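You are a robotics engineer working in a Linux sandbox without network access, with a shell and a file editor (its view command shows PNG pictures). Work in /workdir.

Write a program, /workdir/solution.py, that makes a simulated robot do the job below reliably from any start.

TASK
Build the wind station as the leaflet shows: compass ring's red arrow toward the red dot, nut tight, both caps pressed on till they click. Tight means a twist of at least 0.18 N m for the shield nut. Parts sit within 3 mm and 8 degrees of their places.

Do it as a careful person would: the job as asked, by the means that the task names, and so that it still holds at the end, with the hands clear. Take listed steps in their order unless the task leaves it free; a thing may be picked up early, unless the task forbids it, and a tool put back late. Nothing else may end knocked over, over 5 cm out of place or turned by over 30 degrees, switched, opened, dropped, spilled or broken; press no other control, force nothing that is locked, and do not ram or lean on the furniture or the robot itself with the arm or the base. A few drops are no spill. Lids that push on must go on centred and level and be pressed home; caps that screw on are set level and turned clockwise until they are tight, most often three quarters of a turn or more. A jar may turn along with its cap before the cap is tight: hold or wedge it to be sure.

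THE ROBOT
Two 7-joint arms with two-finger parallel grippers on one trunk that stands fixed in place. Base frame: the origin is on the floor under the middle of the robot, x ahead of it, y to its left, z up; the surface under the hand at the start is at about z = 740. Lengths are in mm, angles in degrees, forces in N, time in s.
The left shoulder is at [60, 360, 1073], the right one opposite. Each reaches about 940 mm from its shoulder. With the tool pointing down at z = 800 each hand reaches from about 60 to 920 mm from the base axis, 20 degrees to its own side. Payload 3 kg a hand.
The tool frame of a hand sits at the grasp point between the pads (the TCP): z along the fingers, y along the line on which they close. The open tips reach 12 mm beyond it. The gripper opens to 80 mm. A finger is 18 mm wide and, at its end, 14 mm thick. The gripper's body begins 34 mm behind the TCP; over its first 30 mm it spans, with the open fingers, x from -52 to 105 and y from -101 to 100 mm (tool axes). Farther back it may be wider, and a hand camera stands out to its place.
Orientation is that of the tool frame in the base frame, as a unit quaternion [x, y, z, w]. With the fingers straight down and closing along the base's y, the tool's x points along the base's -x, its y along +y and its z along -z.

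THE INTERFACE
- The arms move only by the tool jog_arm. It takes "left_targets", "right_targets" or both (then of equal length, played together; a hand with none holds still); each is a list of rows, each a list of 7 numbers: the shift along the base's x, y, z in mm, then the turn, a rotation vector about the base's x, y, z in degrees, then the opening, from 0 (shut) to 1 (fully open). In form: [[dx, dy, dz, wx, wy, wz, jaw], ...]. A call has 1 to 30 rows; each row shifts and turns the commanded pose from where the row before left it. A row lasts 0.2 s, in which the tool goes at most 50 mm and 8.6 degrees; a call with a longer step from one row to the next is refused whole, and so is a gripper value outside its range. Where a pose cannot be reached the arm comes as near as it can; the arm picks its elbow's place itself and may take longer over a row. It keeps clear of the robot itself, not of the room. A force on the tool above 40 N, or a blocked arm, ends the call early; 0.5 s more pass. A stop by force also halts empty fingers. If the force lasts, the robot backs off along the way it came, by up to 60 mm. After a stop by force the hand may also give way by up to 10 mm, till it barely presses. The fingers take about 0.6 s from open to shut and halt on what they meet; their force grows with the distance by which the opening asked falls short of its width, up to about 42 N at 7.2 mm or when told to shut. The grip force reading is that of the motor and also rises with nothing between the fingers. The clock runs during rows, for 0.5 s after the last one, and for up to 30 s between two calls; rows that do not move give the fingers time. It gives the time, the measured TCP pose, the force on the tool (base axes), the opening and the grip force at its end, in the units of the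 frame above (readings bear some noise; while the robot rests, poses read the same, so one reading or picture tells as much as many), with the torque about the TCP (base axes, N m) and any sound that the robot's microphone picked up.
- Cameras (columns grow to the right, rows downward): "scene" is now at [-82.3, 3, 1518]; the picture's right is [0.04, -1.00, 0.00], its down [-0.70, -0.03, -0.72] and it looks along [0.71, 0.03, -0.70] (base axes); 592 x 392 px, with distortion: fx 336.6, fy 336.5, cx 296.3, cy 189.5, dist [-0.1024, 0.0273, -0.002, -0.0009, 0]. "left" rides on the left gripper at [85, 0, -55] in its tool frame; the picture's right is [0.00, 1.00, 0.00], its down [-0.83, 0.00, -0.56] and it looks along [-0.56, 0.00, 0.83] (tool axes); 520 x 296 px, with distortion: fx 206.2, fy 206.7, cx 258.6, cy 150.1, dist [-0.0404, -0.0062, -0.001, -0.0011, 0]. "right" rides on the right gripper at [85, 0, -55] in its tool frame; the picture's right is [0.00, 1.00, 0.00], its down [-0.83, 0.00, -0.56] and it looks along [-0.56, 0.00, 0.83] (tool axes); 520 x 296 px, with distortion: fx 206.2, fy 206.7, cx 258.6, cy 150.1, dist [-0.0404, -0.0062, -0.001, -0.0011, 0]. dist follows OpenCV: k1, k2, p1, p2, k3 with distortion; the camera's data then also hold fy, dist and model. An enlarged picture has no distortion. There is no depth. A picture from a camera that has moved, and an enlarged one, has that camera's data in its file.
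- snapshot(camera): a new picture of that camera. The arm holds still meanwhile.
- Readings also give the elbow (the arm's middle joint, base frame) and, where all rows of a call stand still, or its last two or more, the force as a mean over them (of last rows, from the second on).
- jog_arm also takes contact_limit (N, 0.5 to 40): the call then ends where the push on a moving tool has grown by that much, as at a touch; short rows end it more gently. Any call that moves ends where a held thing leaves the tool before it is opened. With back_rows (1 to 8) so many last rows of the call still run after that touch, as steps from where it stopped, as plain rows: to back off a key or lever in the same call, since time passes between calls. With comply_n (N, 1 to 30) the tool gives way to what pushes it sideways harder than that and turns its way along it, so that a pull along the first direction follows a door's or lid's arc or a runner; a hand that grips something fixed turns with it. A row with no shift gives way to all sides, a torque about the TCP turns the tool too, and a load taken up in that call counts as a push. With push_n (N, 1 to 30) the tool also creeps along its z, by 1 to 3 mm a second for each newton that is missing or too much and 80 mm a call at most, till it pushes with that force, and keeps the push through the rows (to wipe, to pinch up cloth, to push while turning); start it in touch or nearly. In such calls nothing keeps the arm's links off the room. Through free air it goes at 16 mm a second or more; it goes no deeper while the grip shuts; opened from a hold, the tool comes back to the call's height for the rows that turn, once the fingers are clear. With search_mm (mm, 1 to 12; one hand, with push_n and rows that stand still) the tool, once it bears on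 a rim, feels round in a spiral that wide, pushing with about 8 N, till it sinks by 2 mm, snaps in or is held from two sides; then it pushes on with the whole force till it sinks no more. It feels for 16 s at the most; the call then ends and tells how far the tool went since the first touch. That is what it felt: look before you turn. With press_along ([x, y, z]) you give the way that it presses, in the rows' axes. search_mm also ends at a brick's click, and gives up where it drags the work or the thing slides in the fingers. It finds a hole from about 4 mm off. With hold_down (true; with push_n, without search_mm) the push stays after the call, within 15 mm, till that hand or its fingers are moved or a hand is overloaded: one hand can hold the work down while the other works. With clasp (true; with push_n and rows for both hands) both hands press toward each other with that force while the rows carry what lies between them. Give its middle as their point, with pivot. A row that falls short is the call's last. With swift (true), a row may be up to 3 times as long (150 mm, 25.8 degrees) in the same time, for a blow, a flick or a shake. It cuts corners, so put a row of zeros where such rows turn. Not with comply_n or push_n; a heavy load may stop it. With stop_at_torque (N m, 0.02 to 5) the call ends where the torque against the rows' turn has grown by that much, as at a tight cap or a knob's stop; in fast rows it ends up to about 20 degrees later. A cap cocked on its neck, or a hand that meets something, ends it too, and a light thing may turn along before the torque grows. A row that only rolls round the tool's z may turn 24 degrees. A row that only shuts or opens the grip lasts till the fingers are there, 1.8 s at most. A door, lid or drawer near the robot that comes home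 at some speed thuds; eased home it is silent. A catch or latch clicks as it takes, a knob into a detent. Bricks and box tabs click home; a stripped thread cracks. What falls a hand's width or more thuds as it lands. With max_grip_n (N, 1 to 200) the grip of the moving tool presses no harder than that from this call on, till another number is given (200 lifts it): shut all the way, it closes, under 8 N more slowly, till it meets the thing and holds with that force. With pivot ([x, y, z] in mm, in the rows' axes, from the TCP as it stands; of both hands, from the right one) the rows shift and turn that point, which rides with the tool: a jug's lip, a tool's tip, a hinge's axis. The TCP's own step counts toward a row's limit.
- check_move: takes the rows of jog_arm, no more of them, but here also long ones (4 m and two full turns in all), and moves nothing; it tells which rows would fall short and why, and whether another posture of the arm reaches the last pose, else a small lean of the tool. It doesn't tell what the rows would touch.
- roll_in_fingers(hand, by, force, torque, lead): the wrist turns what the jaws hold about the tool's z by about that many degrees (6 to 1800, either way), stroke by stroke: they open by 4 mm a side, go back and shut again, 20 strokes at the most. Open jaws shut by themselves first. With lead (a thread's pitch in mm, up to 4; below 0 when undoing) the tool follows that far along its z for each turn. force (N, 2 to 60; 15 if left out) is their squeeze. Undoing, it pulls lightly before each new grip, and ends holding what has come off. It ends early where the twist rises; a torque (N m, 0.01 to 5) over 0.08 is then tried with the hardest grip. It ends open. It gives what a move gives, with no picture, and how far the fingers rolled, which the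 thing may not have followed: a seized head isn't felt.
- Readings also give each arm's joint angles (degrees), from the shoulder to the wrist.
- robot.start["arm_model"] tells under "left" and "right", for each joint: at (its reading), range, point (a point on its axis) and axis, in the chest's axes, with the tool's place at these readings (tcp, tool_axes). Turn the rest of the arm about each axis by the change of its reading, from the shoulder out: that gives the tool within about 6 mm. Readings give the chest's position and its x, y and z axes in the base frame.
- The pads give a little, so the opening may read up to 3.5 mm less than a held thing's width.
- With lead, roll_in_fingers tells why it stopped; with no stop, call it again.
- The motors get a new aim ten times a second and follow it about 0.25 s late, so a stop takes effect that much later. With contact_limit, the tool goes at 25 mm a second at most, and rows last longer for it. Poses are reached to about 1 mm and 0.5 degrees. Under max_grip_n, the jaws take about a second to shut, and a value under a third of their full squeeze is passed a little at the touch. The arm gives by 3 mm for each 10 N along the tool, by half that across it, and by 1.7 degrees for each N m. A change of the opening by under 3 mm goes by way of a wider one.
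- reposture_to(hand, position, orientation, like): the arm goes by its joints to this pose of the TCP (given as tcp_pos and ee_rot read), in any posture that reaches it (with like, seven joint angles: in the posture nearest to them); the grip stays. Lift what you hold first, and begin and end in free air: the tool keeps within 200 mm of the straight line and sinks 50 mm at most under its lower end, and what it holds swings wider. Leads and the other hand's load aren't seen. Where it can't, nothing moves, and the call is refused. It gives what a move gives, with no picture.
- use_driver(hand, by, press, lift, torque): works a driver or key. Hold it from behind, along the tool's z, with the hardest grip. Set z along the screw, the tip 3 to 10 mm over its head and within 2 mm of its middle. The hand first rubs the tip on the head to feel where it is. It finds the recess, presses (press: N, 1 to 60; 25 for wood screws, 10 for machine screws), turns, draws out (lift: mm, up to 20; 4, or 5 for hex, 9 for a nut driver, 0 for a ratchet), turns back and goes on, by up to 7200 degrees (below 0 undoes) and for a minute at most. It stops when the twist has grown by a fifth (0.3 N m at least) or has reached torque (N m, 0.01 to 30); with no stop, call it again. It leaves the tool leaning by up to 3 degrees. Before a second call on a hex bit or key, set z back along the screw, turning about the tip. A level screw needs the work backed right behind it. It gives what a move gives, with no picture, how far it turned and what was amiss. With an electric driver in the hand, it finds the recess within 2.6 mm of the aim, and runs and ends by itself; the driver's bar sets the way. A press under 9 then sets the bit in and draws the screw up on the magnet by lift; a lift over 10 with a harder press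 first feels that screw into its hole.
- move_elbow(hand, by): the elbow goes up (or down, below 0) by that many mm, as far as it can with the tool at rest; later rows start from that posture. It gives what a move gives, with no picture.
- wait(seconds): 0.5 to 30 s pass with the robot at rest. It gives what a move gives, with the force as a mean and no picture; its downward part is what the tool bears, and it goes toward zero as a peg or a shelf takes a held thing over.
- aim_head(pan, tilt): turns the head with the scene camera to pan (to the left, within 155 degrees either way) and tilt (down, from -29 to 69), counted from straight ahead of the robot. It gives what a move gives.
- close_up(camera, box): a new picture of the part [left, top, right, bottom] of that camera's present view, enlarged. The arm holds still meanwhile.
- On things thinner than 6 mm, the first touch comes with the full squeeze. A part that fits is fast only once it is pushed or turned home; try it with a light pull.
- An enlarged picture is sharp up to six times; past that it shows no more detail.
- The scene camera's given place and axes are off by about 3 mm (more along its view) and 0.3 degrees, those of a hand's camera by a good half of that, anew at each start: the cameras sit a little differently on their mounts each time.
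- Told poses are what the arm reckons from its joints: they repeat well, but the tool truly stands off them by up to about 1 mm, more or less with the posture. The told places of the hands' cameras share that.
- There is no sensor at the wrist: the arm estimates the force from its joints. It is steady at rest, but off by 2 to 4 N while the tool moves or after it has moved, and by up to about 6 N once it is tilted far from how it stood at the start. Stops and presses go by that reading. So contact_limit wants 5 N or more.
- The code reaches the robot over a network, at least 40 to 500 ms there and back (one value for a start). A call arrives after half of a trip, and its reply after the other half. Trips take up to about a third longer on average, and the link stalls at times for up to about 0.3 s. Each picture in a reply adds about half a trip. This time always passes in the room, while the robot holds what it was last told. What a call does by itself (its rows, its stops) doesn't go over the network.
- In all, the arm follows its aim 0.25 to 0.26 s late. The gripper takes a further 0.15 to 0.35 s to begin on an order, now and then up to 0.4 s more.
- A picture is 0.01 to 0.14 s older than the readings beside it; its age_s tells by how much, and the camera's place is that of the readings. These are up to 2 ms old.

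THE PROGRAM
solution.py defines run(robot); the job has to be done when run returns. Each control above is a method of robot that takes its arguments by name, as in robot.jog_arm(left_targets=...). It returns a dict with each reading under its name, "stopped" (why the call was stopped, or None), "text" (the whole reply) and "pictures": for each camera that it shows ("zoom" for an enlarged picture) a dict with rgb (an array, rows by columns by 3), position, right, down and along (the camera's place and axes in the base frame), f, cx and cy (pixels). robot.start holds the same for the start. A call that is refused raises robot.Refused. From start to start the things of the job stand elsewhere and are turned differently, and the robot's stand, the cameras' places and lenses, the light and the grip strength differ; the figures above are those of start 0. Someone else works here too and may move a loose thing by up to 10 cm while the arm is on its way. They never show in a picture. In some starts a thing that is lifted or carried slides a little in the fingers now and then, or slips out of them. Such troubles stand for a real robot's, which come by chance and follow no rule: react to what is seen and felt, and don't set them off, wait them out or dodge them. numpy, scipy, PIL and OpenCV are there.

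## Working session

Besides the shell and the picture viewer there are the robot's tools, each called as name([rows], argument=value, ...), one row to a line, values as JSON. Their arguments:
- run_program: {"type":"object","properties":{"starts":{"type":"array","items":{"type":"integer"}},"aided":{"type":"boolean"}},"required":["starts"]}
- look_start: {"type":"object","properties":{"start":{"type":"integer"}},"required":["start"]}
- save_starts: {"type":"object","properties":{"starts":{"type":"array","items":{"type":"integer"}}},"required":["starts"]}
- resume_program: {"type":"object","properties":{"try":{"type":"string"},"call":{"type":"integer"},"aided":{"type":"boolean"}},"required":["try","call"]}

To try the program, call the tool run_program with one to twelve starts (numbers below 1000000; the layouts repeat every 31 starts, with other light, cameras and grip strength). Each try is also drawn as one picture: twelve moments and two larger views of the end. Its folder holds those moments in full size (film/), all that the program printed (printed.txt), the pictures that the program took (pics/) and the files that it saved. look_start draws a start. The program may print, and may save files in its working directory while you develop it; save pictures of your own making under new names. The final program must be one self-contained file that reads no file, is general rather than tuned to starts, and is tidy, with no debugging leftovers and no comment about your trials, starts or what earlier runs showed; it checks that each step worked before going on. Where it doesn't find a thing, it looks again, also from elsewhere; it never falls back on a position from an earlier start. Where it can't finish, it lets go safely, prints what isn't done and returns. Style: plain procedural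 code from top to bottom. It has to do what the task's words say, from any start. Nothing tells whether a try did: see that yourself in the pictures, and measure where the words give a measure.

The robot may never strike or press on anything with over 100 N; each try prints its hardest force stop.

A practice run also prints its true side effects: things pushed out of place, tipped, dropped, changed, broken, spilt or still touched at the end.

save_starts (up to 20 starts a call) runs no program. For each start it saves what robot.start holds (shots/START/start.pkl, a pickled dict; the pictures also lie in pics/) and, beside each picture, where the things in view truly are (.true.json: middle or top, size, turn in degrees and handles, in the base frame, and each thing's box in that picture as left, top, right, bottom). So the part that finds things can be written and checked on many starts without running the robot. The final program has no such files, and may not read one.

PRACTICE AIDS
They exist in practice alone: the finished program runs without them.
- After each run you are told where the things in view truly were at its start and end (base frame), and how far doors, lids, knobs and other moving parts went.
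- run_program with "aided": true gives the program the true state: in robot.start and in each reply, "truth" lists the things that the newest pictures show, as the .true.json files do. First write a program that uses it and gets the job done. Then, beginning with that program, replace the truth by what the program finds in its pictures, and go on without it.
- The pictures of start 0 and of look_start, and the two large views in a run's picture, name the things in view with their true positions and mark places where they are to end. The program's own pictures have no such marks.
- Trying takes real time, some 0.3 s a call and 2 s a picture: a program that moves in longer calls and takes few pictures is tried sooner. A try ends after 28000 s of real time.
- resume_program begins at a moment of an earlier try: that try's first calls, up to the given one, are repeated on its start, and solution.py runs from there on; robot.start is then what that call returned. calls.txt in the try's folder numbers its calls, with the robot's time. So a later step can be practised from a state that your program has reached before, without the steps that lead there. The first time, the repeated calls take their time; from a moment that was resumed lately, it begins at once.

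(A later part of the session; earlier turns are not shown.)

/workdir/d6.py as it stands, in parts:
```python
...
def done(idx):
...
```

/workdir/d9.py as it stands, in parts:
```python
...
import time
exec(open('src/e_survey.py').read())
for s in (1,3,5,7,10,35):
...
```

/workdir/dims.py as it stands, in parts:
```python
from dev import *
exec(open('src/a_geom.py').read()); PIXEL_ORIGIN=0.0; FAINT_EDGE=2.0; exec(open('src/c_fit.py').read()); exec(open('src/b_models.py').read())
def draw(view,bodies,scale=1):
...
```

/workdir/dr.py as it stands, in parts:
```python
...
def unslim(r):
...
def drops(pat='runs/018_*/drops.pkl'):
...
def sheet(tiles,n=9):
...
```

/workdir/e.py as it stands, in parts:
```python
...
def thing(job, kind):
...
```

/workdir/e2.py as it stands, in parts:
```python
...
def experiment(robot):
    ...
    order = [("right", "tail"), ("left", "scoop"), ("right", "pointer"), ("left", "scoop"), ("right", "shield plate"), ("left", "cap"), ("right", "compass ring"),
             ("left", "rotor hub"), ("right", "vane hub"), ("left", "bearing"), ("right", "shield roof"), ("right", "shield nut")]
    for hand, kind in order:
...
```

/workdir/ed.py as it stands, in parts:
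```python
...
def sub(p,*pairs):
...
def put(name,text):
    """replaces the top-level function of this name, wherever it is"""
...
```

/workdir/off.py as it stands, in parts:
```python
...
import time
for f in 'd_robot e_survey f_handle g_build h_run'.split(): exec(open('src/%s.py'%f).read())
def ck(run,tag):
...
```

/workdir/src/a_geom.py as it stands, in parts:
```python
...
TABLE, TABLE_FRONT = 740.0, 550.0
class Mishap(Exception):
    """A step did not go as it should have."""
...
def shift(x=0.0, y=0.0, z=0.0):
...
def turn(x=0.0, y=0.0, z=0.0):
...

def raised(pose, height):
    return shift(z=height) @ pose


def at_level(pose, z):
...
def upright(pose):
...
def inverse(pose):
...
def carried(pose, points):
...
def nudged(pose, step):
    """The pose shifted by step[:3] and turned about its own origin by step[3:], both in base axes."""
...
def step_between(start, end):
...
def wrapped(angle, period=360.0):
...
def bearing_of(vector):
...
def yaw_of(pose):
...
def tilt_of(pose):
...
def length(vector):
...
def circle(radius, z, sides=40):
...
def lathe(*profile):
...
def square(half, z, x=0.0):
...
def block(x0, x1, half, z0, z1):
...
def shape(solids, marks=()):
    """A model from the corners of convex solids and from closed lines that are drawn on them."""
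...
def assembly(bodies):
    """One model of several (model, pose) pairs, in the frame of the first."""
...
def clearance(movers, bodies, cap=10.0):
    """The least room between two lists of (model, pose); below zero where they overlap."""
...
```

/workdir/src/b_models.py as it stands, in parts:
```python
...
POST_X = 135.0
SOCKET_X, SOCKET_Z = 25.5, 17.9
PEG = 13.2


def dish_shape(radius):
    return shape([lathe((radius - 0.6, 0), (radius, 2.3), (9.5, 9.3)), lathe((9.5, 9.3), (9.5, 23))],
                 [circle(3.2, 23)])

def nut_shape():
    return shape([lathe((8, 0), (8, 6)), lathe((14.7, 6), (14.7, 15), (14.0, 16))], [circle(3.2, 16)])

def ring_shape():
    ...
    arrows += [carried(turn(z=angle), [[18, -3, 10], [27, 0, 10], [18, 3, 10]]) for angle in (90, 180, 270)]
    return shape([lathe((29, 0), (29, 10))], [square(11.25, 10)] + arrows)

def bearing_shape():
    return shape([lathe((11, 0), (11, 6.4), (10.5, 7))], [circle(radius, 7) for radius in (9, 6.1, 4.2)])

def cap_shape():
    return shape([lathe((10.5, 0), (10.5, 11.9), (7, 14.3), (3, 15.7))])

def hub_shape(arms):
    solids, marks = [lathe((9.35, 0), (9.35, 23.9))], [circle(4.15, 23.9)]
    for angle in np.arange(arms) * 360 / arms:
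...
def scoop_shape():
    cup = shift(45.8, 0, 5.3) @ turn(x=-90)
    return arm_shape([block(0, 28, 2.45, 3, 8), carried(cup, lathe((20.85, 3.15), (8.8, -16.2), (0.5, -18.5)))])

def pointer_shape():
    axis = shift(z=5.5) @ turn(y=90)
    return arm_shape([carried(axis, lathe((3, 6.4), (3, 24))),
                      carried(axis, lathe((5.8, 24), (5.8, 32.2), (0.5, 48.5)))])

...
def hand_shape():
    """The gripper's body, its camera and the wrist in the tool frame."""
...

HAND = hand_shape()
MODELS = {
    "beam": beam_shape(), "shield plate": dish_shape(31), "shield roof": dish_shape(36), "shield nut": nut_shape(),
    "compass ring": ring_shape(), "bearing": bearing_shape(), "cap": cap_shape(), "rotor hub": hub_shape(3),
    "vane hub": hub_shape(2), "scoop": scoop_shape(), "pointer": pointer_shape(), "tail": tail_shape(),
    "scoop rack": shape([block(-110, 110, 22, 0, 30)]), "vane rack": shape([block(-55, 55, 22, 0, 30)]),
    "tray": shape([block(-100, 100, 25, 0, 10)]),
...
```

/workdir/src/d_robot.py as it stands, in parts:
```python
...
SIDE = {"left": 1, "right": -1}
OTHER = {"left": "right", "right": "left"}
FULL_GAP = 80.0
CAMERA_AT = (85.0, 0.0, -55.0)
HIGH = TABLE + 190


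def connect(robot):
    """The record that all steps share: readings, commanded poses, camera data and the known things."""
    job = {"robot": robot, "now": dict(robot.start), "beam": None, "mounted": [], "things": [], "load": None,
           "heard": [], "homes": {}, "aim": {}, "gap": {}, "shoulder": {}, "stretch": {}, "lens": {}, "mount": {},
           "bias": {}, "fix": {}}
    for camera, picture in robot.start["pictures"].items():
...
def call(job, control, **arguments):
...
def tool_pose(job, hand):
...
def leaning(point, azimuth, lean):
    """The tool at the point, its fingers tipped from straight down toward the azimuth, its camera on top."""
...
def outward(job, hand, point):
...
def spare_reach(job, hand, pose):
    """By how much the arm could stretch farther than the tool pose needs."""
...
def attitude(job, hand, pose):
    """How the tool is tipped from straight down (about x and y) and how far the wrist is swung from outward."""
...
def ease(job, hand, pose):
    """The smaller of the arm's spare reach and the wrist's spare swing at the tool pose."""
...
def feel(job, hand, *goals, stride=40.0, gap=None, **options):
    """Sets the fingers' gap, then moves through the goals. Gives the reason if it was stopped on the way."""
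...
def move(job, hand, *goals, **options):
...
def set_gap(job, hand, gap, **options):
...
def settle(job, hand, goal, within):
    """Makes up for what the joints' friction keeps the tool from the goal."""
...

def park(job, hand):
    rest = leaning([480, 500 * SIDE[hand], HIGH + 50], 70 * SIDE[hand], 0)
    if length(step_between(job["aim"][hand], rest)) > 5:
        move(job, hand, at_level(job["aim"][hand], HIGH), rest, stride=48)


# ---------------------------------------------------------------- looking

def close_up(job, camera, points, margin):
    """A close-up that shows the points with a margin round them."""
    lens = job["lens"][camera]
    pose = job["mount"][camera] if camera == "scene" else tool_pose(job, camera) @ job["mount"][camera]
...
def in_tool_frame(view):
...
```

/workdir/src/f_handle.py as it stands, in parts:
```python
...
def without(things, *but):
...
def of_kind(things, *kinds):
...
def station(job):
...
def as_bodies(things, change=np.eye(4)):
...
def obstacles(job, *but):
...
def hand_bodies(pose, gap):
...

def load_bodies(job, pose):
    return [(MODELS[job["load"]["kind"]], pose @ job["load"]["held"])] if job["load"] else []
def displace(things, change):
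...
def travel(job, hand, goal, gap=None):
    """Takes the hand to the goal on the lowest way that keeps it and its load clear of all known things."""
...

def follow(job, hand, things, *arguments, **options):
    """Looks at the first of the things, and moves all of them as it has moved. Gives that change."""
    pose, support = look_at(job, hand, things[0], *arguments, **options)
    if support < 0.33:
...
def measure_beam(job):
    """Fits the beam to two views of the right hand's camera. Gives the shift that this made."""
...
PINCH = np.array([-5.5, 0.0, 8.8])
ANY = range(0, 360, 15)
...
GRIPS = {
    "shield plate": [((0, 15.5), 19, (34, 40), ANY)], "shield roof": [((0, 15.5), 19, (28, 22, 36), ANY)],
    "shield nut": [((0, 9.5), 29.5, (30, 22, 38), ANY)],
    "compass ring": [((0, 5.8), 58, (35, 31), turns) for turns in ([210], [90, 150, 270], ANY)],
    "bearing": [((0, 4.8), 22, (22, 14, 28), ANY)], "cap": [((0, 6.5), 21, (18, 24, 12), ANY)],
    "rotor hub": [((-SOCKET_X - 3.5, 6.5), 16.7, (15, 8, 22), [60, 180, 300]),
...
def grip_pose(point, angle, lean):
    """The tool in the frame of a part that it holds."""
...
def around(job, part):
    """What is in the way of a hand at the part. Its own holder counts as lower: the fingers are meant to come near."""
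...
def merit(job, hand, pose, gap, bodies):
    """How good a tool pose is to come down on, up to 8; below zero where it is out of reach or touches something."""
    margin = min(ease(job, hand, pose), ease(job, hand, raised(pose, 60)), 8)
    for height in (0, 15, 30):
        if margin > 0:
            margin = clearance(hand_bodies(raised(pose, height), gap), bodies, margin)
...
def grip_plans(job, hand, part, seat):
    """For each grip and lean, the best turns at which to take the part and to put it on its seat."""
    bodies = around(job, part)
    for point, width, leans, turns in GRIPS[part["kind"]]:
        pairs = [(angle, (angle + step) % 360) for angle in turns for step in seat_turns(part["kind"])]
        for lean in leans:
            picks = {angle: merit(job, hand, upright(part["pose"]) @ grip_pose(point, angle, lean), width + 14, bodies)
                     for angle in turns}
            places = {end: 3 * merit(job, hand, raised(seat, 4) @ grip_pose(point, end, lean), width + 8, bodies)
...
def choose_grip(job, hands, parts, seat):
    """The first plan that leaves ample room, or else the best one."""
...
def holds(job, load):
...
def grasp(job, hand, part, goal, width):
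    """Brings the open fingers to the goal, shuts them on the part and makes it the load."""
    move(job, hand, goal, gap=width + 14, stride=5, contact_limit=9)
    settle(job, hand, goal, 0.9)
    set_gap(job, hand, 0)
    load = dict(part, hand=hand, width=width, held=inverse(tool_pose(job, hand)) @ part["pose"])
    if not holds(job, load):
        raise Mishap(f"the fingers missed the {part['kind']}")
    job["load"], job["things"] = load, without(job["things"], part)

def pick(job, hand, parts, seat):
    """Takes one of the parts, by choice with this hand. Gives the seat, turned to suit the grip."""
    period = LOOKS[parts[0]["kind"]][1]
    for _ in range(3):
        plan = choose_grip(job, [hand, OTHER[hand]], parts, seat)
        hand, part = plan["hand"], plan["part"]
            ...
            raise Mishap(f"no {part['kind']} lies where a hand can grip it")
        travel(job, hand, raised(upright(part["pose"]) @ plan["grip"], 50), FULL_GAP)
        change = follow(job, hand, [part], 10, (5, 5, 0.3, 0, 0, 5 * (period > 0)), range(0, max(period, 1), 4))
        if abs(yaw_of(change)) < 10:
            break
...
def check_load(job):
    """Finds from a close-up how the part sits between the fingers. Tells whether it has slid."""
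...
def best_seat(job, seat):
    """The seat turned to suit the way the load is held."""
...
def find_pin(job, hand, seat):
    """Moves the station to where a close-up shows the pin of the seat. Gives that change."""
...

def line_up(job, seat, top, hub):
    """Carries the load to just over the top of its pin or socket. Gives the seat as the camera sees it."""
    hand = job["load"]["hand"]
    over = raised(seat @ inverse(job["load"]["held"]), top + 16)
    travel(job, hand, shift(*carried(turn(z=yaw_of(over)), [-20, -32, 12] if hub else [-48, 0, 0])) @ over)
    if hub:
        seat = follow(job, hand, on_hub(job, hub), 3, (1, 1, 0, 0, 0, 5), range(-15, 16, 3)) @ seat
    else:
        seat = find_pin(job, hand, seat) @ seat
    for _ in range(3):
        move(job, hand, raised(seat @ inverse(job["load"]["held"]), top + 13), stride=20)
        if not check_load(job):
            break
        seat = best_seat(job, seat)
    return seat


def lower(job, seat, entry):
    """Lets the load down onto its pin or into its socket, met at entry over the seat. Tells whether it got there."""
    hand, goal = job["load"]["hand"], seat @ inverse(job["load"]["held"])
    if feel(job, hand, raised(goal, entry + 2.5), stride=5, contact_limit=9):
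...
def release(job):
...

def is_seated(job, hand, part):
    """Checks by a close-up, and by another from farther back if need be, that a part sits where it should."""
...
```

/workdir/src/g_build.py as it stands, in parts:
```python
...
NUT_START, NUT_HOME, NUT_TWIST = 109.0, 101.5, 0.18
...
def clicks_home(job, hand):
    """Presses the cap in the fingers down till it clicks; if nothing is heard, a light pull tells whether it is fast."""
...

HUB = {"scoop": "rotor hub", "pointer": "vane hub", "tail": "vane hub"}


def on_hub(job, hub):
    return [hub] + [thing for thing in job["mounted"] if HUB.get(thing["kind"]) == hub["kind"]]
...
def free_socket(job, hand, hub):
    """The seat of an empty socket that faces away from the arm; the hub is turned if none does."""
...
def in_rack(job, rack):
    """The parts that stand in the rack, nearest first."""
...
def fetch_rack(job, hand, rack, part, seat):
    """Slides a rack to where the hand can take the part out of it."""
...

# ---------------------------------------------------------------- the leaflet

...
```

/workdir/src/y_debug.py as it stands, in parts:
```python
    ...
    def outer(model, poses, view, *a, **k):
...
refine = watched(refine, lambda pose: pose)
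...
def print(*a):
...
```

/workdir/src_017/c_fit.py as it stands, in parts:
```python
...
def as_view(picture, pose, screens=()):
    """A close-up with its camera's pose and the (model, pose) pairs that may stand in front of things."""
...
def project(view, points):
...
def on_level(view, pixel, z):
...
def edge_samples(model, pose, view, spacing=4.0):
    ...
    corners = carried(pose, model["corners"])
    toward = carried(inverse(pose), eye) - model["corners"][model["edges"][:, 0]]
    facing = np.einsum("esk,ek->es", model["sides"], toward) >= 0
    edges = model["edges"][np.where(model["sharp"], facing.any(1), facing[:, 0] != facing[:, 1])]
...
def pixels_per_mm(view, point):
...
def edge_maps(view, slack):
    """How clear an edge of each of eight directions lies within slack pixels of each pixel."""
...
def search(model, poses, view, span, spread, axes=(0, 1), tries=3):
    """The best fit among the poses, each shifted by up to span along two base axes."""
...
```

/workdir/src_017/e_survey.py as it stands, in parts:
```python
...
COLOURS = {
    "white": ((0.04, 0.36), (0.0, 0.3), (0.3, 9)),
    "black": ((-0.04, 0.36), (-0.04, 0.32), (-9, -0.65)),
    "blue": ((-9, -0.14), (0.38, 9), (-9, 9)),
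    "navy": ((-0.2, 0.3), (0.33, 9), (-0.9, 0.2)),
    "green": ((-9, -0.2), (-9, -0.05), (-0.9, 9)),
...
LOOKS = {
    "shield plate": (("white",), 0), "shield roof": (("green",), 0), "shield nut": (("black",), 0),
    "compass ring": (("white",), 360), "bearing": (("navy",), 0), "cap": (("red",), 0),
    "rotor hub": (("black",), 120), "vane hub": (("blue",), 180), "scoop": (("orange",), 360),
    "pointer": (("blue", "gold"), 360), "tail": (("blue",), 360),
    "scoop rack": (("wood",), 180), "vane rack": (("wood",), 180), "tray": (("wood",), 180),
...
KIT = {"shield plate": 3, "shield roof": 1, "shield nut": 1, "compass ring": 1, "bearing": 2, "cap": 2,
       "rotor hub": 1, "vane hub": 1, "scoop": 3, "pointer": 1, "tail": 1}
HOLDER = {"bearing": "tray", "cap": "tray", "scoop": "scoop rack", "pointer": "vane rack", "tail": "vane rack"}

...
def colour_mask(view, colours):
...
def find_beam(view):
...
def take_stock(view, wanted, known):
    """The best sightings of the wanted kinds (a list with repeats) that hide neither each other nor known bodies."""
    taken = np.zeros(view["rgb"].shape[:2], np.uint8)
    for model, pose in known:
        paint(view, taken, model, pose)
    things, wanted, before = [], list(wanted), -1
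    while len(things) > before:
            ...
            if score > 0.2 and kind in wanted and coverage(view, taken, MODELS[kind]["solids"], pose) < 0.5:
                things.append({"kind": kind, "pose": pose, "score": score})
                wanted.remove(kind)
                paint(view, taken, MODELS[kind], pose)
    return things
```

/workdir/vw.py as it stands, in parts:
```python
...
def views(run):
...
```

View /tmp/m.png

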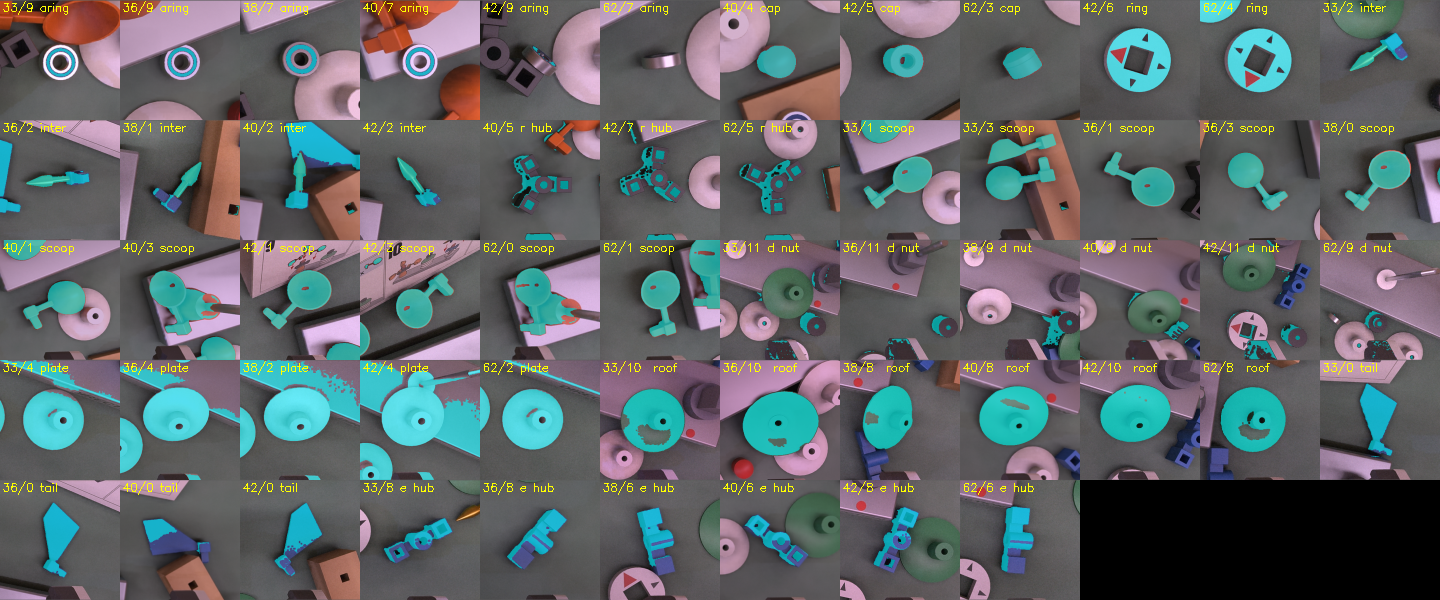

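View /tmp/m.png

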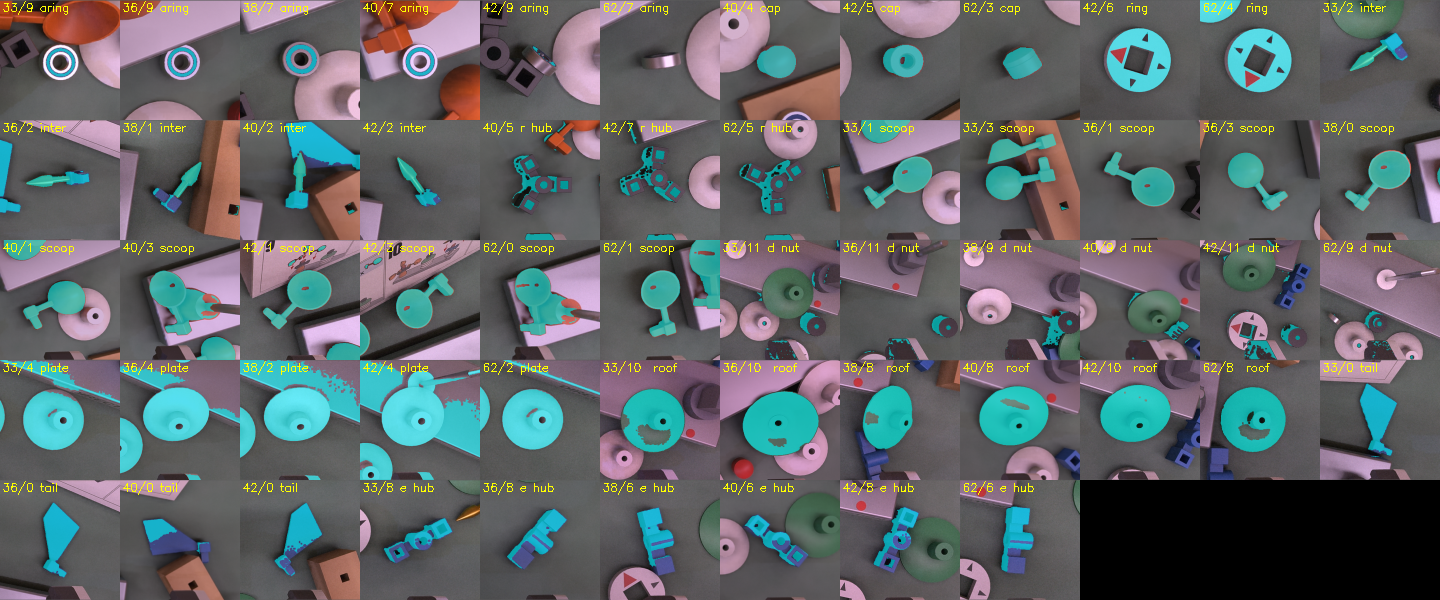

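```bash
cd /workdir && sed -i "s/' BAD'\*bad/' BAD'*int(bad)/" d26.py && rm /tmp/m.png; time python3 d26.py
```

```text
33/9 aring 0.49(0.00) t2/180 z-1 4s BAD; 36/9 aring 0.50(0.00) t3/180 z-1 3s BAD; 38/7 aring 0.76(0.00) t9/9 z-0 3s; 40/7 aring 0.62(0.00) t2/0 z24 4s; 42/9 aring 0.72(0.66) t67/67 z-1 3s; 62/7 aring 0.62(0.54) t91/90 z-4 3s; 33/5 cap 0.55(0.55) t179/0 z-4 2s BAD; 36/5 cap 0.73(0.72) t0/0 z-0 3s; 38/3 cap 0.90(0.90) t1/0 z-1 2s; 40/4 cap 0.60(0.58) t1/0 z-1 2s; 42/5 cap 0.74(0.71) t179/180 z0 2s; 62/3 cap 0.58(0.51) t90/90 z-1 2s; 33/6  ring 0.77(0.00) t180/0 z-0 7s BAD; 36/6  ring 0.96(0.93) t0/0 z0 7s; 38/4  ring 0.93(0.86) t0/0 z-0 7s; 42/6  ring 0.95(0.88) t0/0 z-0 7s; 62/4  ring 0.74(0.70) t1/0 z0 6s; 33/2 inter 0.73(0.60) t90/90 z-1 6s; 36/2 inter 0.76(0.74) t179/180 z-0 5s; 38/1 inter 0.66(0.55) t90/90 z-1 5s; 40/2 inter 0.61(0.48) t19/19 z1 5s; 42/2 inter 0.69(0.68) t1/180 z-12 5s BAD; 33/7 r hub 0.86(0.51) t0/0 z-1 5s; 36/7 r hub 0.81(0.00) t0/0 z-1 5s; 38/5 r hub 0.78(0.52) t0/0 z-1 5s; 40/5 r hub 0.81(0.40) t0/0 z-0 5s; 42/7 r hub 0.85(0.37) t0/0 z-1 5s; 62/5 r hub 0.78(0.48) t0/0 z-1 6s; 33/1 scoop 0.67(0.43) t107/108 z-0 6s; 33/3 scoop 0.67(0.35) t86/85 z-0 5s; 36/1 scoop 0.64(0.00) t90/90 z0 6s; 36/3 scoop 0.72(0.55) t90/90 z0 6s; 38/0 scoop 0.69(0.45) t92/90 z0 5s; 40/1 scoop 0.77(0.47) t108/107 z-1 6s; 40/3 scoop 0.64(0.36) t35/35 z24 5s; 42/1 scoop 0.82(0.38) t77/76 z0 6s; 42/3 scoop 0.76(0.43) t90/90 z1 5s; 62/0 scoop 0.63(0.37) t36/35 z23 6s; 62/1 scoop 0.64(0.45) t93/90 z-1 6s; 33/4 plate 0.86(0.64) t0/0 z-1 3s; 36/4 plate 0.84(0.55) t30/31 z-1 3s; 38/2 plate 0.80(0.52) t30/31 z-0 3s; 42/4 plate 0.79(0.53) t10/10 z21 3s; 62/2 plate 0.67(0.54) t0/0 z-1 4s; 33/10  roof 0.79(0.66) t0/0 z22 3s; 36/10  roof 0.65(0.00) t157/157 z0 3s; 38/8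  roof 0.84(0.60) t27/27 z-0 3s; 40/8  roof 0.76(0.64) t24/24 z-1 3s; 42/10  roof 0.83(0.56) t30/30 z-1 3s; 62/8  roof 0.81(0.62) t0/0 z-1 2s; 33/0 tail 0.73(0.36) t91/89 z-0 4s; 36/0 tail 0.78(0.48) t90/89 z0 4s; 40/0 tail 0.77(0.00) t88/89 z-0 5s; 42/0 tail 0.79(0.44) t90/89 z0 4s; 33/8 e hub 0.92(0.54) t0/0 z-1 5s; 36/8 e hub 0.78(0.36) t90/90 z-1 6s; 38/6 e hub 0.85(0.41) t90/90 z-1 5s; 40/6 e hub 0.82(0.47) t0/0 z-1 4s; 42/8 e hub 0.90(0.48) t0/0 z-0 5s; 62/6 e hub 0.82(0.44) t90/90 z-0 6s
real	2m17.329s
user	4m12.626s
sys	0m1.341s
```

View /tmp/m.png

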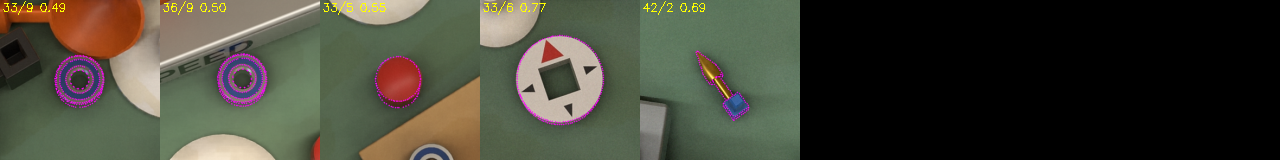

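```bash
cd /workdir && cat > d27.py <<'E'
from d26 import *
T=[]
for d in drops():
    k=d['kind']
    if d['name'] in('33/9','36/9','38/7','42/5','62/3','38/3','36/10','62/7') or k=='shield nut':
        V=[tinted(unslim(r)) for r in d['views']]; known=[(MODELS[a],p) for a,p in d['known']]
        if k=='shield nut':
            c=np.r_[d['from'][:2,3],TABLE+10]
            fits=sorted([locate(k,V,c+[x,y,0],known)[0] for x in(-36,0,36) for y in(-72,-36,0,36)],key=lambda f:-f[1]) if d['name'][:2] in('33','42','40','62') else None
            if not fits: continue
        else: fits=locate(k,V,np.array(d['true']['centre']),known)
        p,q=fits[0]; v=V[0]; m=MODELS[k]
        if abs(p[2,2])>.7:
            z=m['high'][2] if p[2,2]>0 else 0; F=p@shift(z=z)
        else:
            n=v['pose'][:3,3]-p[:3,3]; x=np.cross(p[:3,2],n); x/=length(x); F=np.eye(4); F[:3,0]=x;F[:3,1]=p[:3,2];F[:3,3]=carried(p,m['middle'])
        g=np.stack(np.meshgrid(np.linspace(-16,16,256),np.linspace(-16,16,256)),-1); px=project(v,carried(F,np.dstack([g,g[...,0]*0]))).astype(np.float32)
        im=cv2.remap(v['rgb'],px,None,cv2.INTER_CUBIC); im=(255*(im.clip(0,255)/255)**(.6 if k=='shield nut' else 1)).astype(np.uint8)
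        for r in range(0,16,2): im[126-4*(r%10==0):131,128+8*r]=(0,255,255)
        cv2.putText(im,'%s %s %.2f t%.0f'%(d['name'],k[-4:],q,tilt_of(p)),(2,11),0,.45,(255,255,0),1); T.append(im)
sheet(T,6)
E
python3 d27.py
```

```text
(no output)
```

View /tmp/m.png

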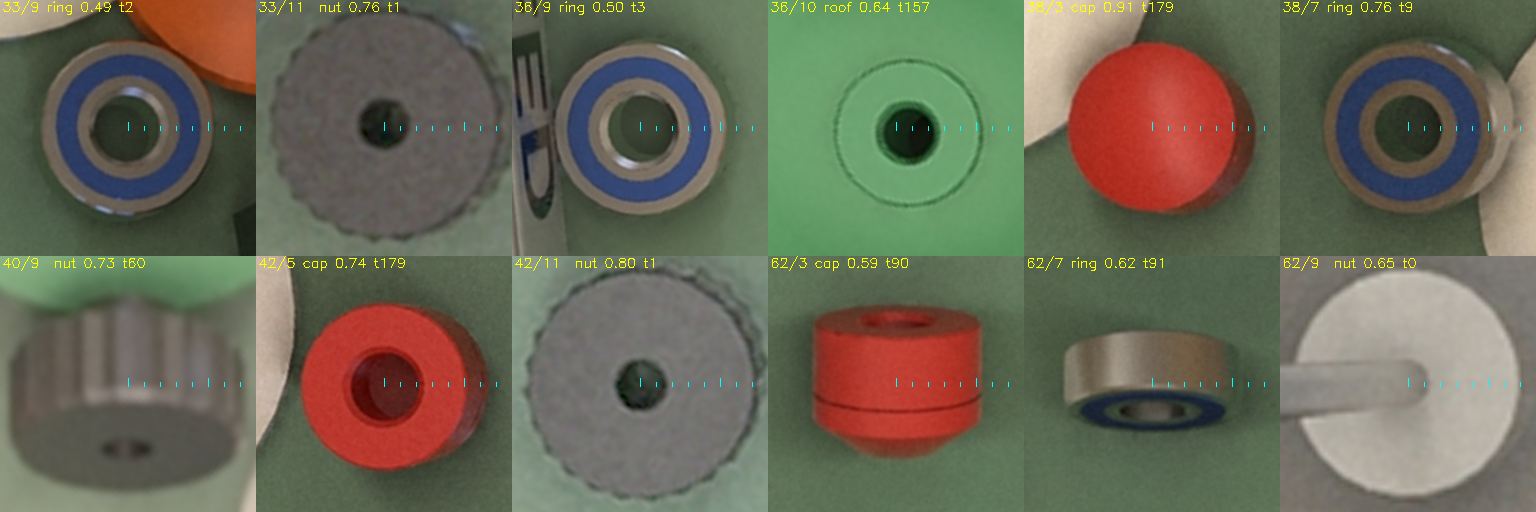

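```bash
cd /workdir && python3 - <<'E'
from ed import *
sub('b_models.py','[circle(3.2, 23)])','[circle(3.2, 23), circle(4, 0), circle(9.3, 0)])',
 '[circle(3.2, 16)])','\n                 [circle(3.2, 16), circle(4, 0)])',
 '[square(11.25, 10)] + arrows','[square(11.25, 10), square(12, 0)] + arrows',
 'shape([lathe((11, 0), (11, 6.4), (10.5, 7))], [circle(radius, 7) for radius in (9, 6.1, 4.2)])',
 'shape([lathe((10.5, 0), (11, 0.6), (11, 6.4), (10.5, 7))],\n                 [circle(radius, z) for radius in (9, 6.1) for z in (0, 7)] + [circle(4.2, 7), circle(5, 0)])',
 '(7, 14.3), (3, 15.7))])','(7, 14.3), (3, 15.7))], [circle(5, 0)])',
 '[circle(4.15, 23.9)]','[circle(4.15, 23.9), circle(5, 0)]')
s=open('src/b_models.py').read().replace(', \n',',\n'); open('src/b_models.py','w').write(s)
E
cat > loc.py <<'E'
COLOURS["steel"]=((0.06,0.45),(-0.1,0.45),(-9,9))
COLOURS["dark"]=((0.0,0.45),(-0.1,0.45),(-9,0.1))
HUES={"bearing":("steel",),"shield nut":("dark",),"rotor hub":("dark",),"vane hub":("navy",),"tail":("navy",),"pointer":("navy",)}
def own_colour(view,kind,known):
    mask=colour_mask(view,LOOKS[kind][0]+HUES.get(kind,()))
    taken=np.zeros_like(mask)
    for model,pose in known:
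        if model is MODELS[kind]: paint(view,taken,model,pose)
    return widened(mask&(1-widened(taken,10)),6)

def locate(kind, views, spot, known):
    """Fits a part that may lie any way up to several views of a spot. Gives its pose and the share of found edges."""
    model, first = MODELS[kind], views[0]
    ray = (spot - first["pose"][:3, 3]) / length(spot - first["pose"][:3, 3])
    facing = shift(*spot) @ turn(z=bearing_of(ray)) @ turn(y=np.degrees(np.arccos(ray[2])))
    slack, scale = 0.5 + model["radius"] / 45, pixels_per_mm(first, spot)
    maps = [edge_maps(view, slack * scale, own_colour(view, kind, known)) for view in views]
    offsets, rough = lattice(1.5 * slack, *22 * facing[:3, :2].T), []
    spins = [facing @ turn(z=angle) @ inverse(facing) for angle in range(0, 360, 8)]
    for polar in range(0, 181, 15):
        for azimuth in np.arange(0, max(LOOKS[kind][1], 1), 20 / max(np.sin(np.radians(polar)), 0.05)):
            pose = facing @ turn(y=polar) @ turn(z=azimuth) @ shift(*-model["middle"])
            edges = visible_edges(model, pose, first, 3 * slack * scale)
            scores = np.array([edge_scores(first, maps[0], carried(spin, edges), offsets) for spin in spins])
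            rough += [shift(*offsets[scores[k].argmax()]) @ spins[k] @ pose for k in scores.max(1).argsort()[-3:]]
    offsets, ranked = lattice(1.5 * slack, *slack * facing[:3, :2].T, 30 * ray), []
    for pose in rough:
        scores = sum(edge_scores(view, layers, visible_edges(model, pose, view, 2 * slack * scale), offsets)
                     for view, layers in zip(views, maps))
        ranked.append((scores.max(), shift(*offsets[scores.argmax()]) @ pose))
    fits = [(0, np.eye(4), 0)]
    for _, pose in sorted(ranked, key=lambda entry: -entry[0])[:16]:
        for reach in (2 * slack, 1.0):
            pose, support = refine(model, pose, views, (5, 5, 5, 15, 15, 15), reach)
        if clearance([(model, pose)], known + [(shape([block(550,1300,700,0,TABLE)]),np.eye(4))]) > -3:
            fits.append(((support - 0.4) * visible_edges(model, pose, first).size ** 0.5, pose, support))
    return [(p,q,s) for s,p,q in sorted(fits,key=lambda fit:-fit[0])]
E
sed -i 's/p,q=fits\[0\]$/p,q,sc=fits[0]/; s/alt=\[f\[1\] for/alt=[f[2]\/max(sc,1e-6) for/' d26.py; time python3 d26.py | sed 's/ [0-9]*s;/;/g'
```

```text
33/9 aring 0.50(0.97) t179/180 z-0 3s BAD; 36/9 aring 0.51(0.34) t179/180 z-0 3s BAD; 38/7 aring 0.78(0.73) t9/9 z-0; 40/7 aring 0.62(0.70) t2/0 z24; 42/9 aring 0.66(0.86) t67/67 z-1; 62/7 aring 0.45(0.00) t85/90 z-2 3s BAD; 33/5 cap 0.56(0.01) t1/0 z-0; 36/5 cap 0.73(0.00) t0/0 z-0; 38/3 cap 0.90(-0.08) t1/0 z-1; 40/4 cap 0.58(0.05) t2/0 z-1; 42/5 cap 0.74(0.84) t179/180 z0; 62/3 cap 0.54(0.26) t90/90 z-1 2s BAD; 33/6  ring 0.79(0.54) t0/0 z-0; 36/6  ring 0.96(0.57) t0/0 z0; 38/4  ring 0.93(0.51) t0/0 z-0; 42/6  ring 0.94(0.54) t0/0 z-0; 62/4  ring 0.74(0.49) t1/0 z0; 33/2 inter 0.72(0.00) t91/90 z-2; 36/2 inter 0.76(0.00) t179/180 z-0; 38/1 inter 0.66(0.00) t90/90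 z-1; 40/2 inter 0.61(0.38) t19/19 z1; 42/2 inter 0.67(0.44) t180/180 z0; 33/7 r hub 0.86(0.00) t0/0 z-1; 36/7 r hub 0.81(0.00) t0/0 z-1; 38/5 r hub 0.78(0.00) t0/0 z-1; 40/5 r hub 0.81(0.00) t0/0 z-0; 42/7 r hub 0.85(0.00) t0/0 z-1; 62/5 r hub 0.78(0.00) t0/0 z-1; 33/1 scoop 0.65(0.00) t107/108 z-0; 33/3 scoop 0.67(0.00) t85/85 z-0; 36/1 scoop 0.63(0.00) t93/90 z-1; 36/3 scoop 0.72(0.00) t90/90 z0; 38/0 scoop 0.68(0.17) t88/90 z0; 40/1 scoop 0.77(0.00) t108/107 z-1; 40/3 scoop 0.64(0.00) t35/35 z24; 42/1 scoop 0.81(0.00) t77/76 z0; 42/3 scoop 0.78(0.23) t90/90 z0; 62/0 scoop 0.52(0.00) t35/35 z23 7s BAD; 62/1 scoop 0.64(0.13) t93/90 z-1; 33/4 plate 0.86(0.00) t0/0 z-1; 36/4 plate 0.84(0.00) t30/31 z-1; 38/2 plate 0.81(0.00) t30/31 z-0; 42/4 plate 0.79(0.00) t10/10 z21; 62/2 plate 0.67(0.00) t0/0 z-1; 33/10  roof 0.79(0.00) t0/0 z22; 36/10  roof 0.00(0.00) t0/157 z-740 2s BAD; 38/8  roof 0.84(0.00) t27/27 z-0; 40/8  roof 0.00(0.00) t0/24 z-740 2s BAD; 42/10  roof 0.83(0.00) t30/30 z-1; 62/8  roof 0.80(0.00) t0/0 z-1; 33/0 tail 0.74(0.00) t91/89 z-1; 36/0 tail 0.78(0.00) t90/89 z0; 40/0 tail 0.77(0.00) t88/89 z-0; 42/0 tail 0.79(0.00) t90/89 z0; 33/8 e hub 0.92(0.13) t0/0 z-1; 36/8 e hub 0.78(0.00) t90/90 z-1; 38/6 e hub 0.85(0.00) t90/90 z-1; 40/6 e hub 0.83(0.14) t0/0 z-1; 42/8 e hub 0.90(0.00) t0/0 z-0; 62/6 e hub 0.81(0.00) t90/90 z-0 7s
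real	2m26.991s
user	4m46.403s
sys	0m1.101s
```

```bash
cd /workdir && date && grep -n "circle(4, 0)" src/b_models.py | head -3 && cp -r src src_pre_stray && python3 - <<'E'
from ed import *
# --- geometry
sub('a_geom.py','''def raised(pose, height):''','''def toward(direction):
    """A turn that brings the z axis into the direction."""
    return turn(z=bearing_of(direction)) @ turn(y=np.degrees(np.arctan2(length(direction[:2]), direction[2])))


def raised(pose, height):''')
sub('c_fit.py','''    toward = carried(inverse(pose), eye) - model["corners"][model["edges"][:, 0]]
    facing = np.einsum("esk,ek->es", model["sides"], toward) >= 0''','''    rays = carried(inverse(pose), eye) - model["corners"][model["edges"][:, 0]]
    facing = np.einsum("esk,ek->es", model["sides"], rays) >= 0''',
'''    x, y, z = np.float32(lens @ carried(back, points).T)[:, :, None] + np.float32(lens @ back[:3, :3] @ offsets.T)[:, None]
''','''    places, shifts = np.float32(lens @ carried(back, points).T), np.float32(lens @ back[:3, :3] @ offsets.T)
    x, y, z = places[:, :, None] + shifts[:, None]
''')
sub('b_models.py','PEG = 13.2\n','PEG = 13.2\nCUP_AXIS, NOSE_AXIS = shift(45.8, 0, 5.3) @ turn(x=-90), shift(z=5.5) @ turn(y=90)\n',
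'''    cup = shift(45.8, 0, 5.3) @ turn(x=-90)
''','','carried(cup,','carried(CUP_AXIS,','''    axis = shift(z=5.5) @ turn(y=90)
''','','carried(axis, lathe((3,','carried(NOSE_AXIS, lathe((3,','carried(axis, lathe((5.8','carried(NOSE_AXIS, lathe((5.8',
'HAND = hand_shape()\n','HAND = hand_shape()\nTABLE_TOP = shape([block(TABLE_FRONT, 1300, 800, -100, 0)]), shift(z=TABLE)\n')
# --- robot
sub('d_robot.py','''"things": [], "load": None,
           "heard": [], "homes": {}, "aim": {}, "gap": {}, "shoulder": {}, "stretch": {}, "lens": {}, "mount": {},
           "bias": {}, "fix": {}}''','''"things": [], "load": None,
           "lifted": None, "offered": None, "spent": [], "heard": [], "homes": {}, "aim": {}, "gap": {},
           "shoulder": {}, "stretch": {}, "lens": {}, "mount": {}, "bias": {}, "fix": {}}''',
'HIGH = TABLE + 190\n','HIGH = TABLE + 190\nELBOW_UP = [0, 10, 0, 125, 0, 50, -120]\n')
put('park','''
def park(job, hand):
    """Takes the hand out of the way, and brings its elbow back up if it has strayed."""
    rest = leaning([480, 500 * SIDE[hand], HIGH + 50], 70 * SIDE[hand], 0)
    if length(step_between(job["aim"][hand], rest)) > 5:
        move(job, hand, at_level(job["aim"][hand], HIGH), rest, stride=48)
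        if np.abs(np.subtract(job["now"][hand + "_joint angles"], ELBOW_UP))[:6].max() > 70:
            call(job, "reposture_to", hand=hand, position=rest[:3, 3].tolist(), like=ELBOW_UP,
                 orientation=Rotation.from_matrix(rest[:3, :3]).as_quat().tolist())
            job["aim"][hand] = tool_pose(job, hand)
''')
# --- survey helpers
put('joined','''
def balanced(view):
    """The view's colours relative to that of the green table top."""
    rgb = view["rgb"] + 8
    cloth = rgb[rgb[..., 1] > 1.04 * rgb[..., [0, 2]].max(2)]
    return rgb / np.median(cloth if len(cloth) > 5000 else rgb.reshape(-1, 3), axis=0)


def tinted(view, colours):
    red, green, blue = np.log(cv2.GaussianBlur(colours, (0, 0), 1)).transpose(2, 0, 1)
    return dict(view, tint=np.dstack([red - green, blue - green, (red + green + blue) / 3]))


def joined(tiles, f=1400.0):
    """One view made of several close-ups from the same place."""
    spans = [(np.array([[0, 0], tile["rgb"].shape[1::-1]]) - tile["centre"]) * f / tile["f"] for tile in tiles]
    low, high = np.min(spans, axis=(0, 1)), np.max(spans, axis=(0, 1))
    size = tuple(int(extent) for extent in high - low)
    total, weights = np.zeros(size[::-1] + (3,), np.float32), np.full(size[::-1] + (1,), 1e-6, np.float32)
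    for tile in tiles:
        rgb, zoom = balanced(tile), f / tile["f"]
        warp = np.c_[np.eye(2) * zoom, -tile["centre"] * zoom - low]
        weight = np.outer(np.hanning(rgb.shape[0]), np.hanning(rgb.shape[1])).astype(np.float32)
        weight = cv2.warpAffine(weight, warp, size)[..., None]
        total += weight * cv2.warpAffine(rgb, warp, size, flags=cv2.INTER_CUBIC, borderMode=cv2.BORDER_REPLICATE)
        weights += weight
    colours = np.maximum((total + 1e-6) / weights, 0.02)
    return tinted(as_view({"rgb": 90 * colours, "f": f, "cx": -low[0], "cy": -low[1]}, tiles[0]["pose"]), colours)
''')
put('paint','''
def covered(view, bodies):
    """The mask of what the bodies cover in the view."""
    mask = np.zeros(view["rgb"].shape[:2], np.uint8)
    for model, pose in bodies:
        for solid in model["solids"]:
            pixels = project(view, carried(pose, solid)).clip(-9999, 9999)
            cv2.fillConvexPoly(mask, cv2.convexHull(pixels.round().astype(np.int32)), 1)
    return mask
''')
sub('e_survey.py','''    taken = np.zeros(view["rgb"].shape[:2], np.uint8)
    for model, pose in known:
        paint(view, taken, model, pose)
    things, wanted, before = [], list(wanted), -1''','''    taken, things, wanted, before = covered(view, known), [], list(wanted), -1''',
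'''{"kind": kind, "pose": pose, "score": score}''','''{"kind": kind, "pose": pose, "doubted": False}''',
'paint(view, taken, MODELS[kind], pose)','taken |= covered(view, [(MODELS[kind], pose)])',
'''    "blue": ((-9''','''    "dark": ((0.06, 0.45), (-0.1, 0.45), (-9, 0.1)),
    "steel": ((0.06, 0.45), (-0.1, 0.45), (-9, 9)),
    "blue": ((-9''')
# --- handling
put('survey','')
sub('f_handle.py','''    for height in (0, 15, 30):
        if margin > 0:''','''    for height in (0, 15, 30):
        if margin > 0:''',
'''    move(job, hand, goal, gap=width + 14, stride=5, contact_limit=9)
    settle(job, hand, goal, 0.9)
    set_gap(job, hand, 0)
''','''    if not feel(job, hand, goal, gap=opening_for(width), stride=5, contact_limit=9):
        settle(job, hand, goal, 0.9)
    if length((tool_pose(job, hand) - goal)[:3, 3]) > 3:
        raise Mishap(f"the fingers do not get round the {part['kind']}")
    set_gap(job, hand, 0)
''','''    job["load"], job["things"] = load, without(job["things"], part)''','''    job["load"], job["lifted"], job["things"] = load, part["kind"], without(job["things"], part)''',
'''def load_bodies(''','''def opening_for(width):
    return min(width + 14, FULL_GAP)


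def load_bodies(''',
'''        travel(job, hand, raised(upright(part["pose"]) @ plan["grip"], 50), FULL_GAP)
''','''        part["doubted"] = True
        travel(job, hand, raised(upright(part["pose"]) @ plan["grip"], 50), FULL_GAP)
''','''            picks = {angle: merit(job, hand, upright(part["pose"]) @ grip_pose(point, angle, lean), width + 14, bodies)
                     for angle in turns}''','''            picks = {angle: merit(job, hand, standing @ grip_pose(point, angle, lean), opening_for(width), bodies)
                     for angle in turns}''','''    bodies = around(job, part)
''','''    bodies, standing = around(job, part), upright(part["pose"])
''')
sub('f_handle.py','''def is_seated(''','''def lay_down(job):
    """Sets the load down on a free spot of the table, upright if the grip lets it stand. Gives it as a thing."""
    load, bodies, options = job["load"], obstacles(job), []
    hand, held, model = load["hand"], load["held"], MODELS[load["kind"]]
    for spot in lattice(30, np.array([60, 0, 0]), np.array([0, 480, 0])) + [TABLE_FRONT + 150, 0, TABLE]:
        tool = leaning(spot, outward(job, hand, spot) + 20 * SIDE[hand], 10)
        if load["kind"] not in HUB and tilt_of(held) > 135:
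            axis = (tool @ held)[:3, 2]
            tool = turn(z=bearing_of(axis)) @ inverse(toward(axis)) @ tool
        moving = hand_bodies(tool, opening_for(load["width"])) + load_bodies(job, tool)
        lowest = min(carried(pose, body["corners"])[:, 2].min() for body, pose in moving)
        place = shift(*spot - np.r_[carried(tool @ held, model["middle"])[:2], lowest])
        if min(ease(job, hand, place @ tool), ease(job, hand, raised(place @ tool, 50))) > 5:
            room = clearance([(body, place @ pose) for body, pose in moving], bodies, 30)
            options.append((room - abs(spot[1]) / 50, place @ tool))
    room, tool = max(options, key=lambda option: option[0], default=(0, None))
    if room <= 0:
        raise Mishap(f"there is no room to set the {load['kind']} down")
    travel(job, hand, raised(tool, 30))
    feel(job, hand, tool, stride=4, contact_limit=6)
    part = {"kind": load["kind"], "pose": tool_pose(job, hand) @ held, "doubted": True}
    job["things"].append(part)
    release(job)
    return part


def is_seated(''')
sub('g_build.py','''HUB = {"scoop": "rotor hub", "pointer": "vane hub", "tail": "vane hub"}


''','')
sub('e_survey.py','''HOLDER = {''','''HUB = {"scoop": "rotor hub", "pointer": "vane hub", "tail": "vane hub"}
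HOLDER = {''')
s=open('src/g_build.py').read(); i=s.index('# ---------------------------------------------------------------- the leaflet')
open('src/g_build.py','w').write(s[:i])
E
cat > src/h_stray.py <<'E'
# ---------------------------------------------------------------- finding a part that has fallen

# The colours that a kind may show, besides its own, on sides that are turned up only when it has fallen.
SHADES = {"bearing": ("steel",), "shield nut": ("dark",), "rotor hub": ("dark",), "vane hub": ("navy",),
          "pointer": ("navy",), "tail": ("navy",)}


def shades_mask(view, kind):
    return colour_mask(view, LOOKS[kind][0] + SHADES.get(kind, ()))


def look_down(job, hand, place, spot, margin):
    """A close-up of the spot, from as near to over the place as the hand gets."""
    azimuth = outward(job, hand, spot)
    pose = leaning([place[0], place[1], TABLE + 170], azimuth, 34)
    while spare_reach(job, hand, pose) < 15:
        pose = shift(*0.01 * (job["shoulder"][hand] - pose[:3, 3])[:2]) @ pose
    travel(job, hand, pose, FULL_GAP)
    view = close_up(job, hand, [spot], margin)
    return tinted(view, balanced(view))


def odd_spots(job, view, kind):
    """Where the view shows the kind's colour and no known thing accounts for it; the likeliest by size come first."""
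    supports = of_kind(job["things"], *HOLDER.values()) + [job["beam"]]
    posts = shape(MODELS["beam"]["solids"][1:]), job["beam"]["pose"]
    mask = colour_mask(view, LOOKS[kind][0]) > widened(covered(view, obstacles(job, *supports) + [posts]), 4)
    mask |= shades_mask(view, kind) > widened(covered(view, obstacles(job)), 5)
    mask = cv2.morphologyEx(np.uint8(mask > widened(covered(view, view["screens"]), 8)), cv2.MORPH_OPEN, None)
    count, labels, boxes, _ = cv2.connectedComponentsWithStats(widened(mask, 6))
    radius, spots = MODELS[kind]["radius"], []
    for box, area in zip(boxes[1:], np.bincount(labels[mask > 0], minlength=count)[1:]):
        spot = on_level(view, box[:2] + box[2:4] / 2, TABLE + 18)
        size = radius * pixels_per_mm(view, spot)
        if TABLE_FRONT - 20 < spot[0] < 1030 and abs(spot[1]) < 650 and max(box[2:4]) < 3 * size + 12:
            spots.append((abs(np.log(area / (0.8 * size ** 2))), spot))
    return [spot for unlike, spot in sorted(spots, key=lambda entry: entry[0])[:3] if unlike < 2.5]


def rough_poses(model, period, view, maps, facing, slack):
    """For each side that the model may turn to the camera, the poses near facing that match the view best."""
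    offsets, poses = lattice(1.5 * slack, *28 * facing[:3, :2].T), []
    spins = [facing @ turn(z=angle) @ inverse(facing) for angle in range(0, 360, 8)]
    for polar in range(0, 181, 15):
        for azimuth in np.arange(0, max(period, 1), 20 / max(np.sin(np.radians(polar)), 0.05)):
            pose = facing @ turn(y=polar) @ turn(z=azimuth) @ shift(*-model["middle"])
            edges = visible_edges(model, pose, view, 3 * slack * pixels_per_mm(view, facing[:3, 3]))
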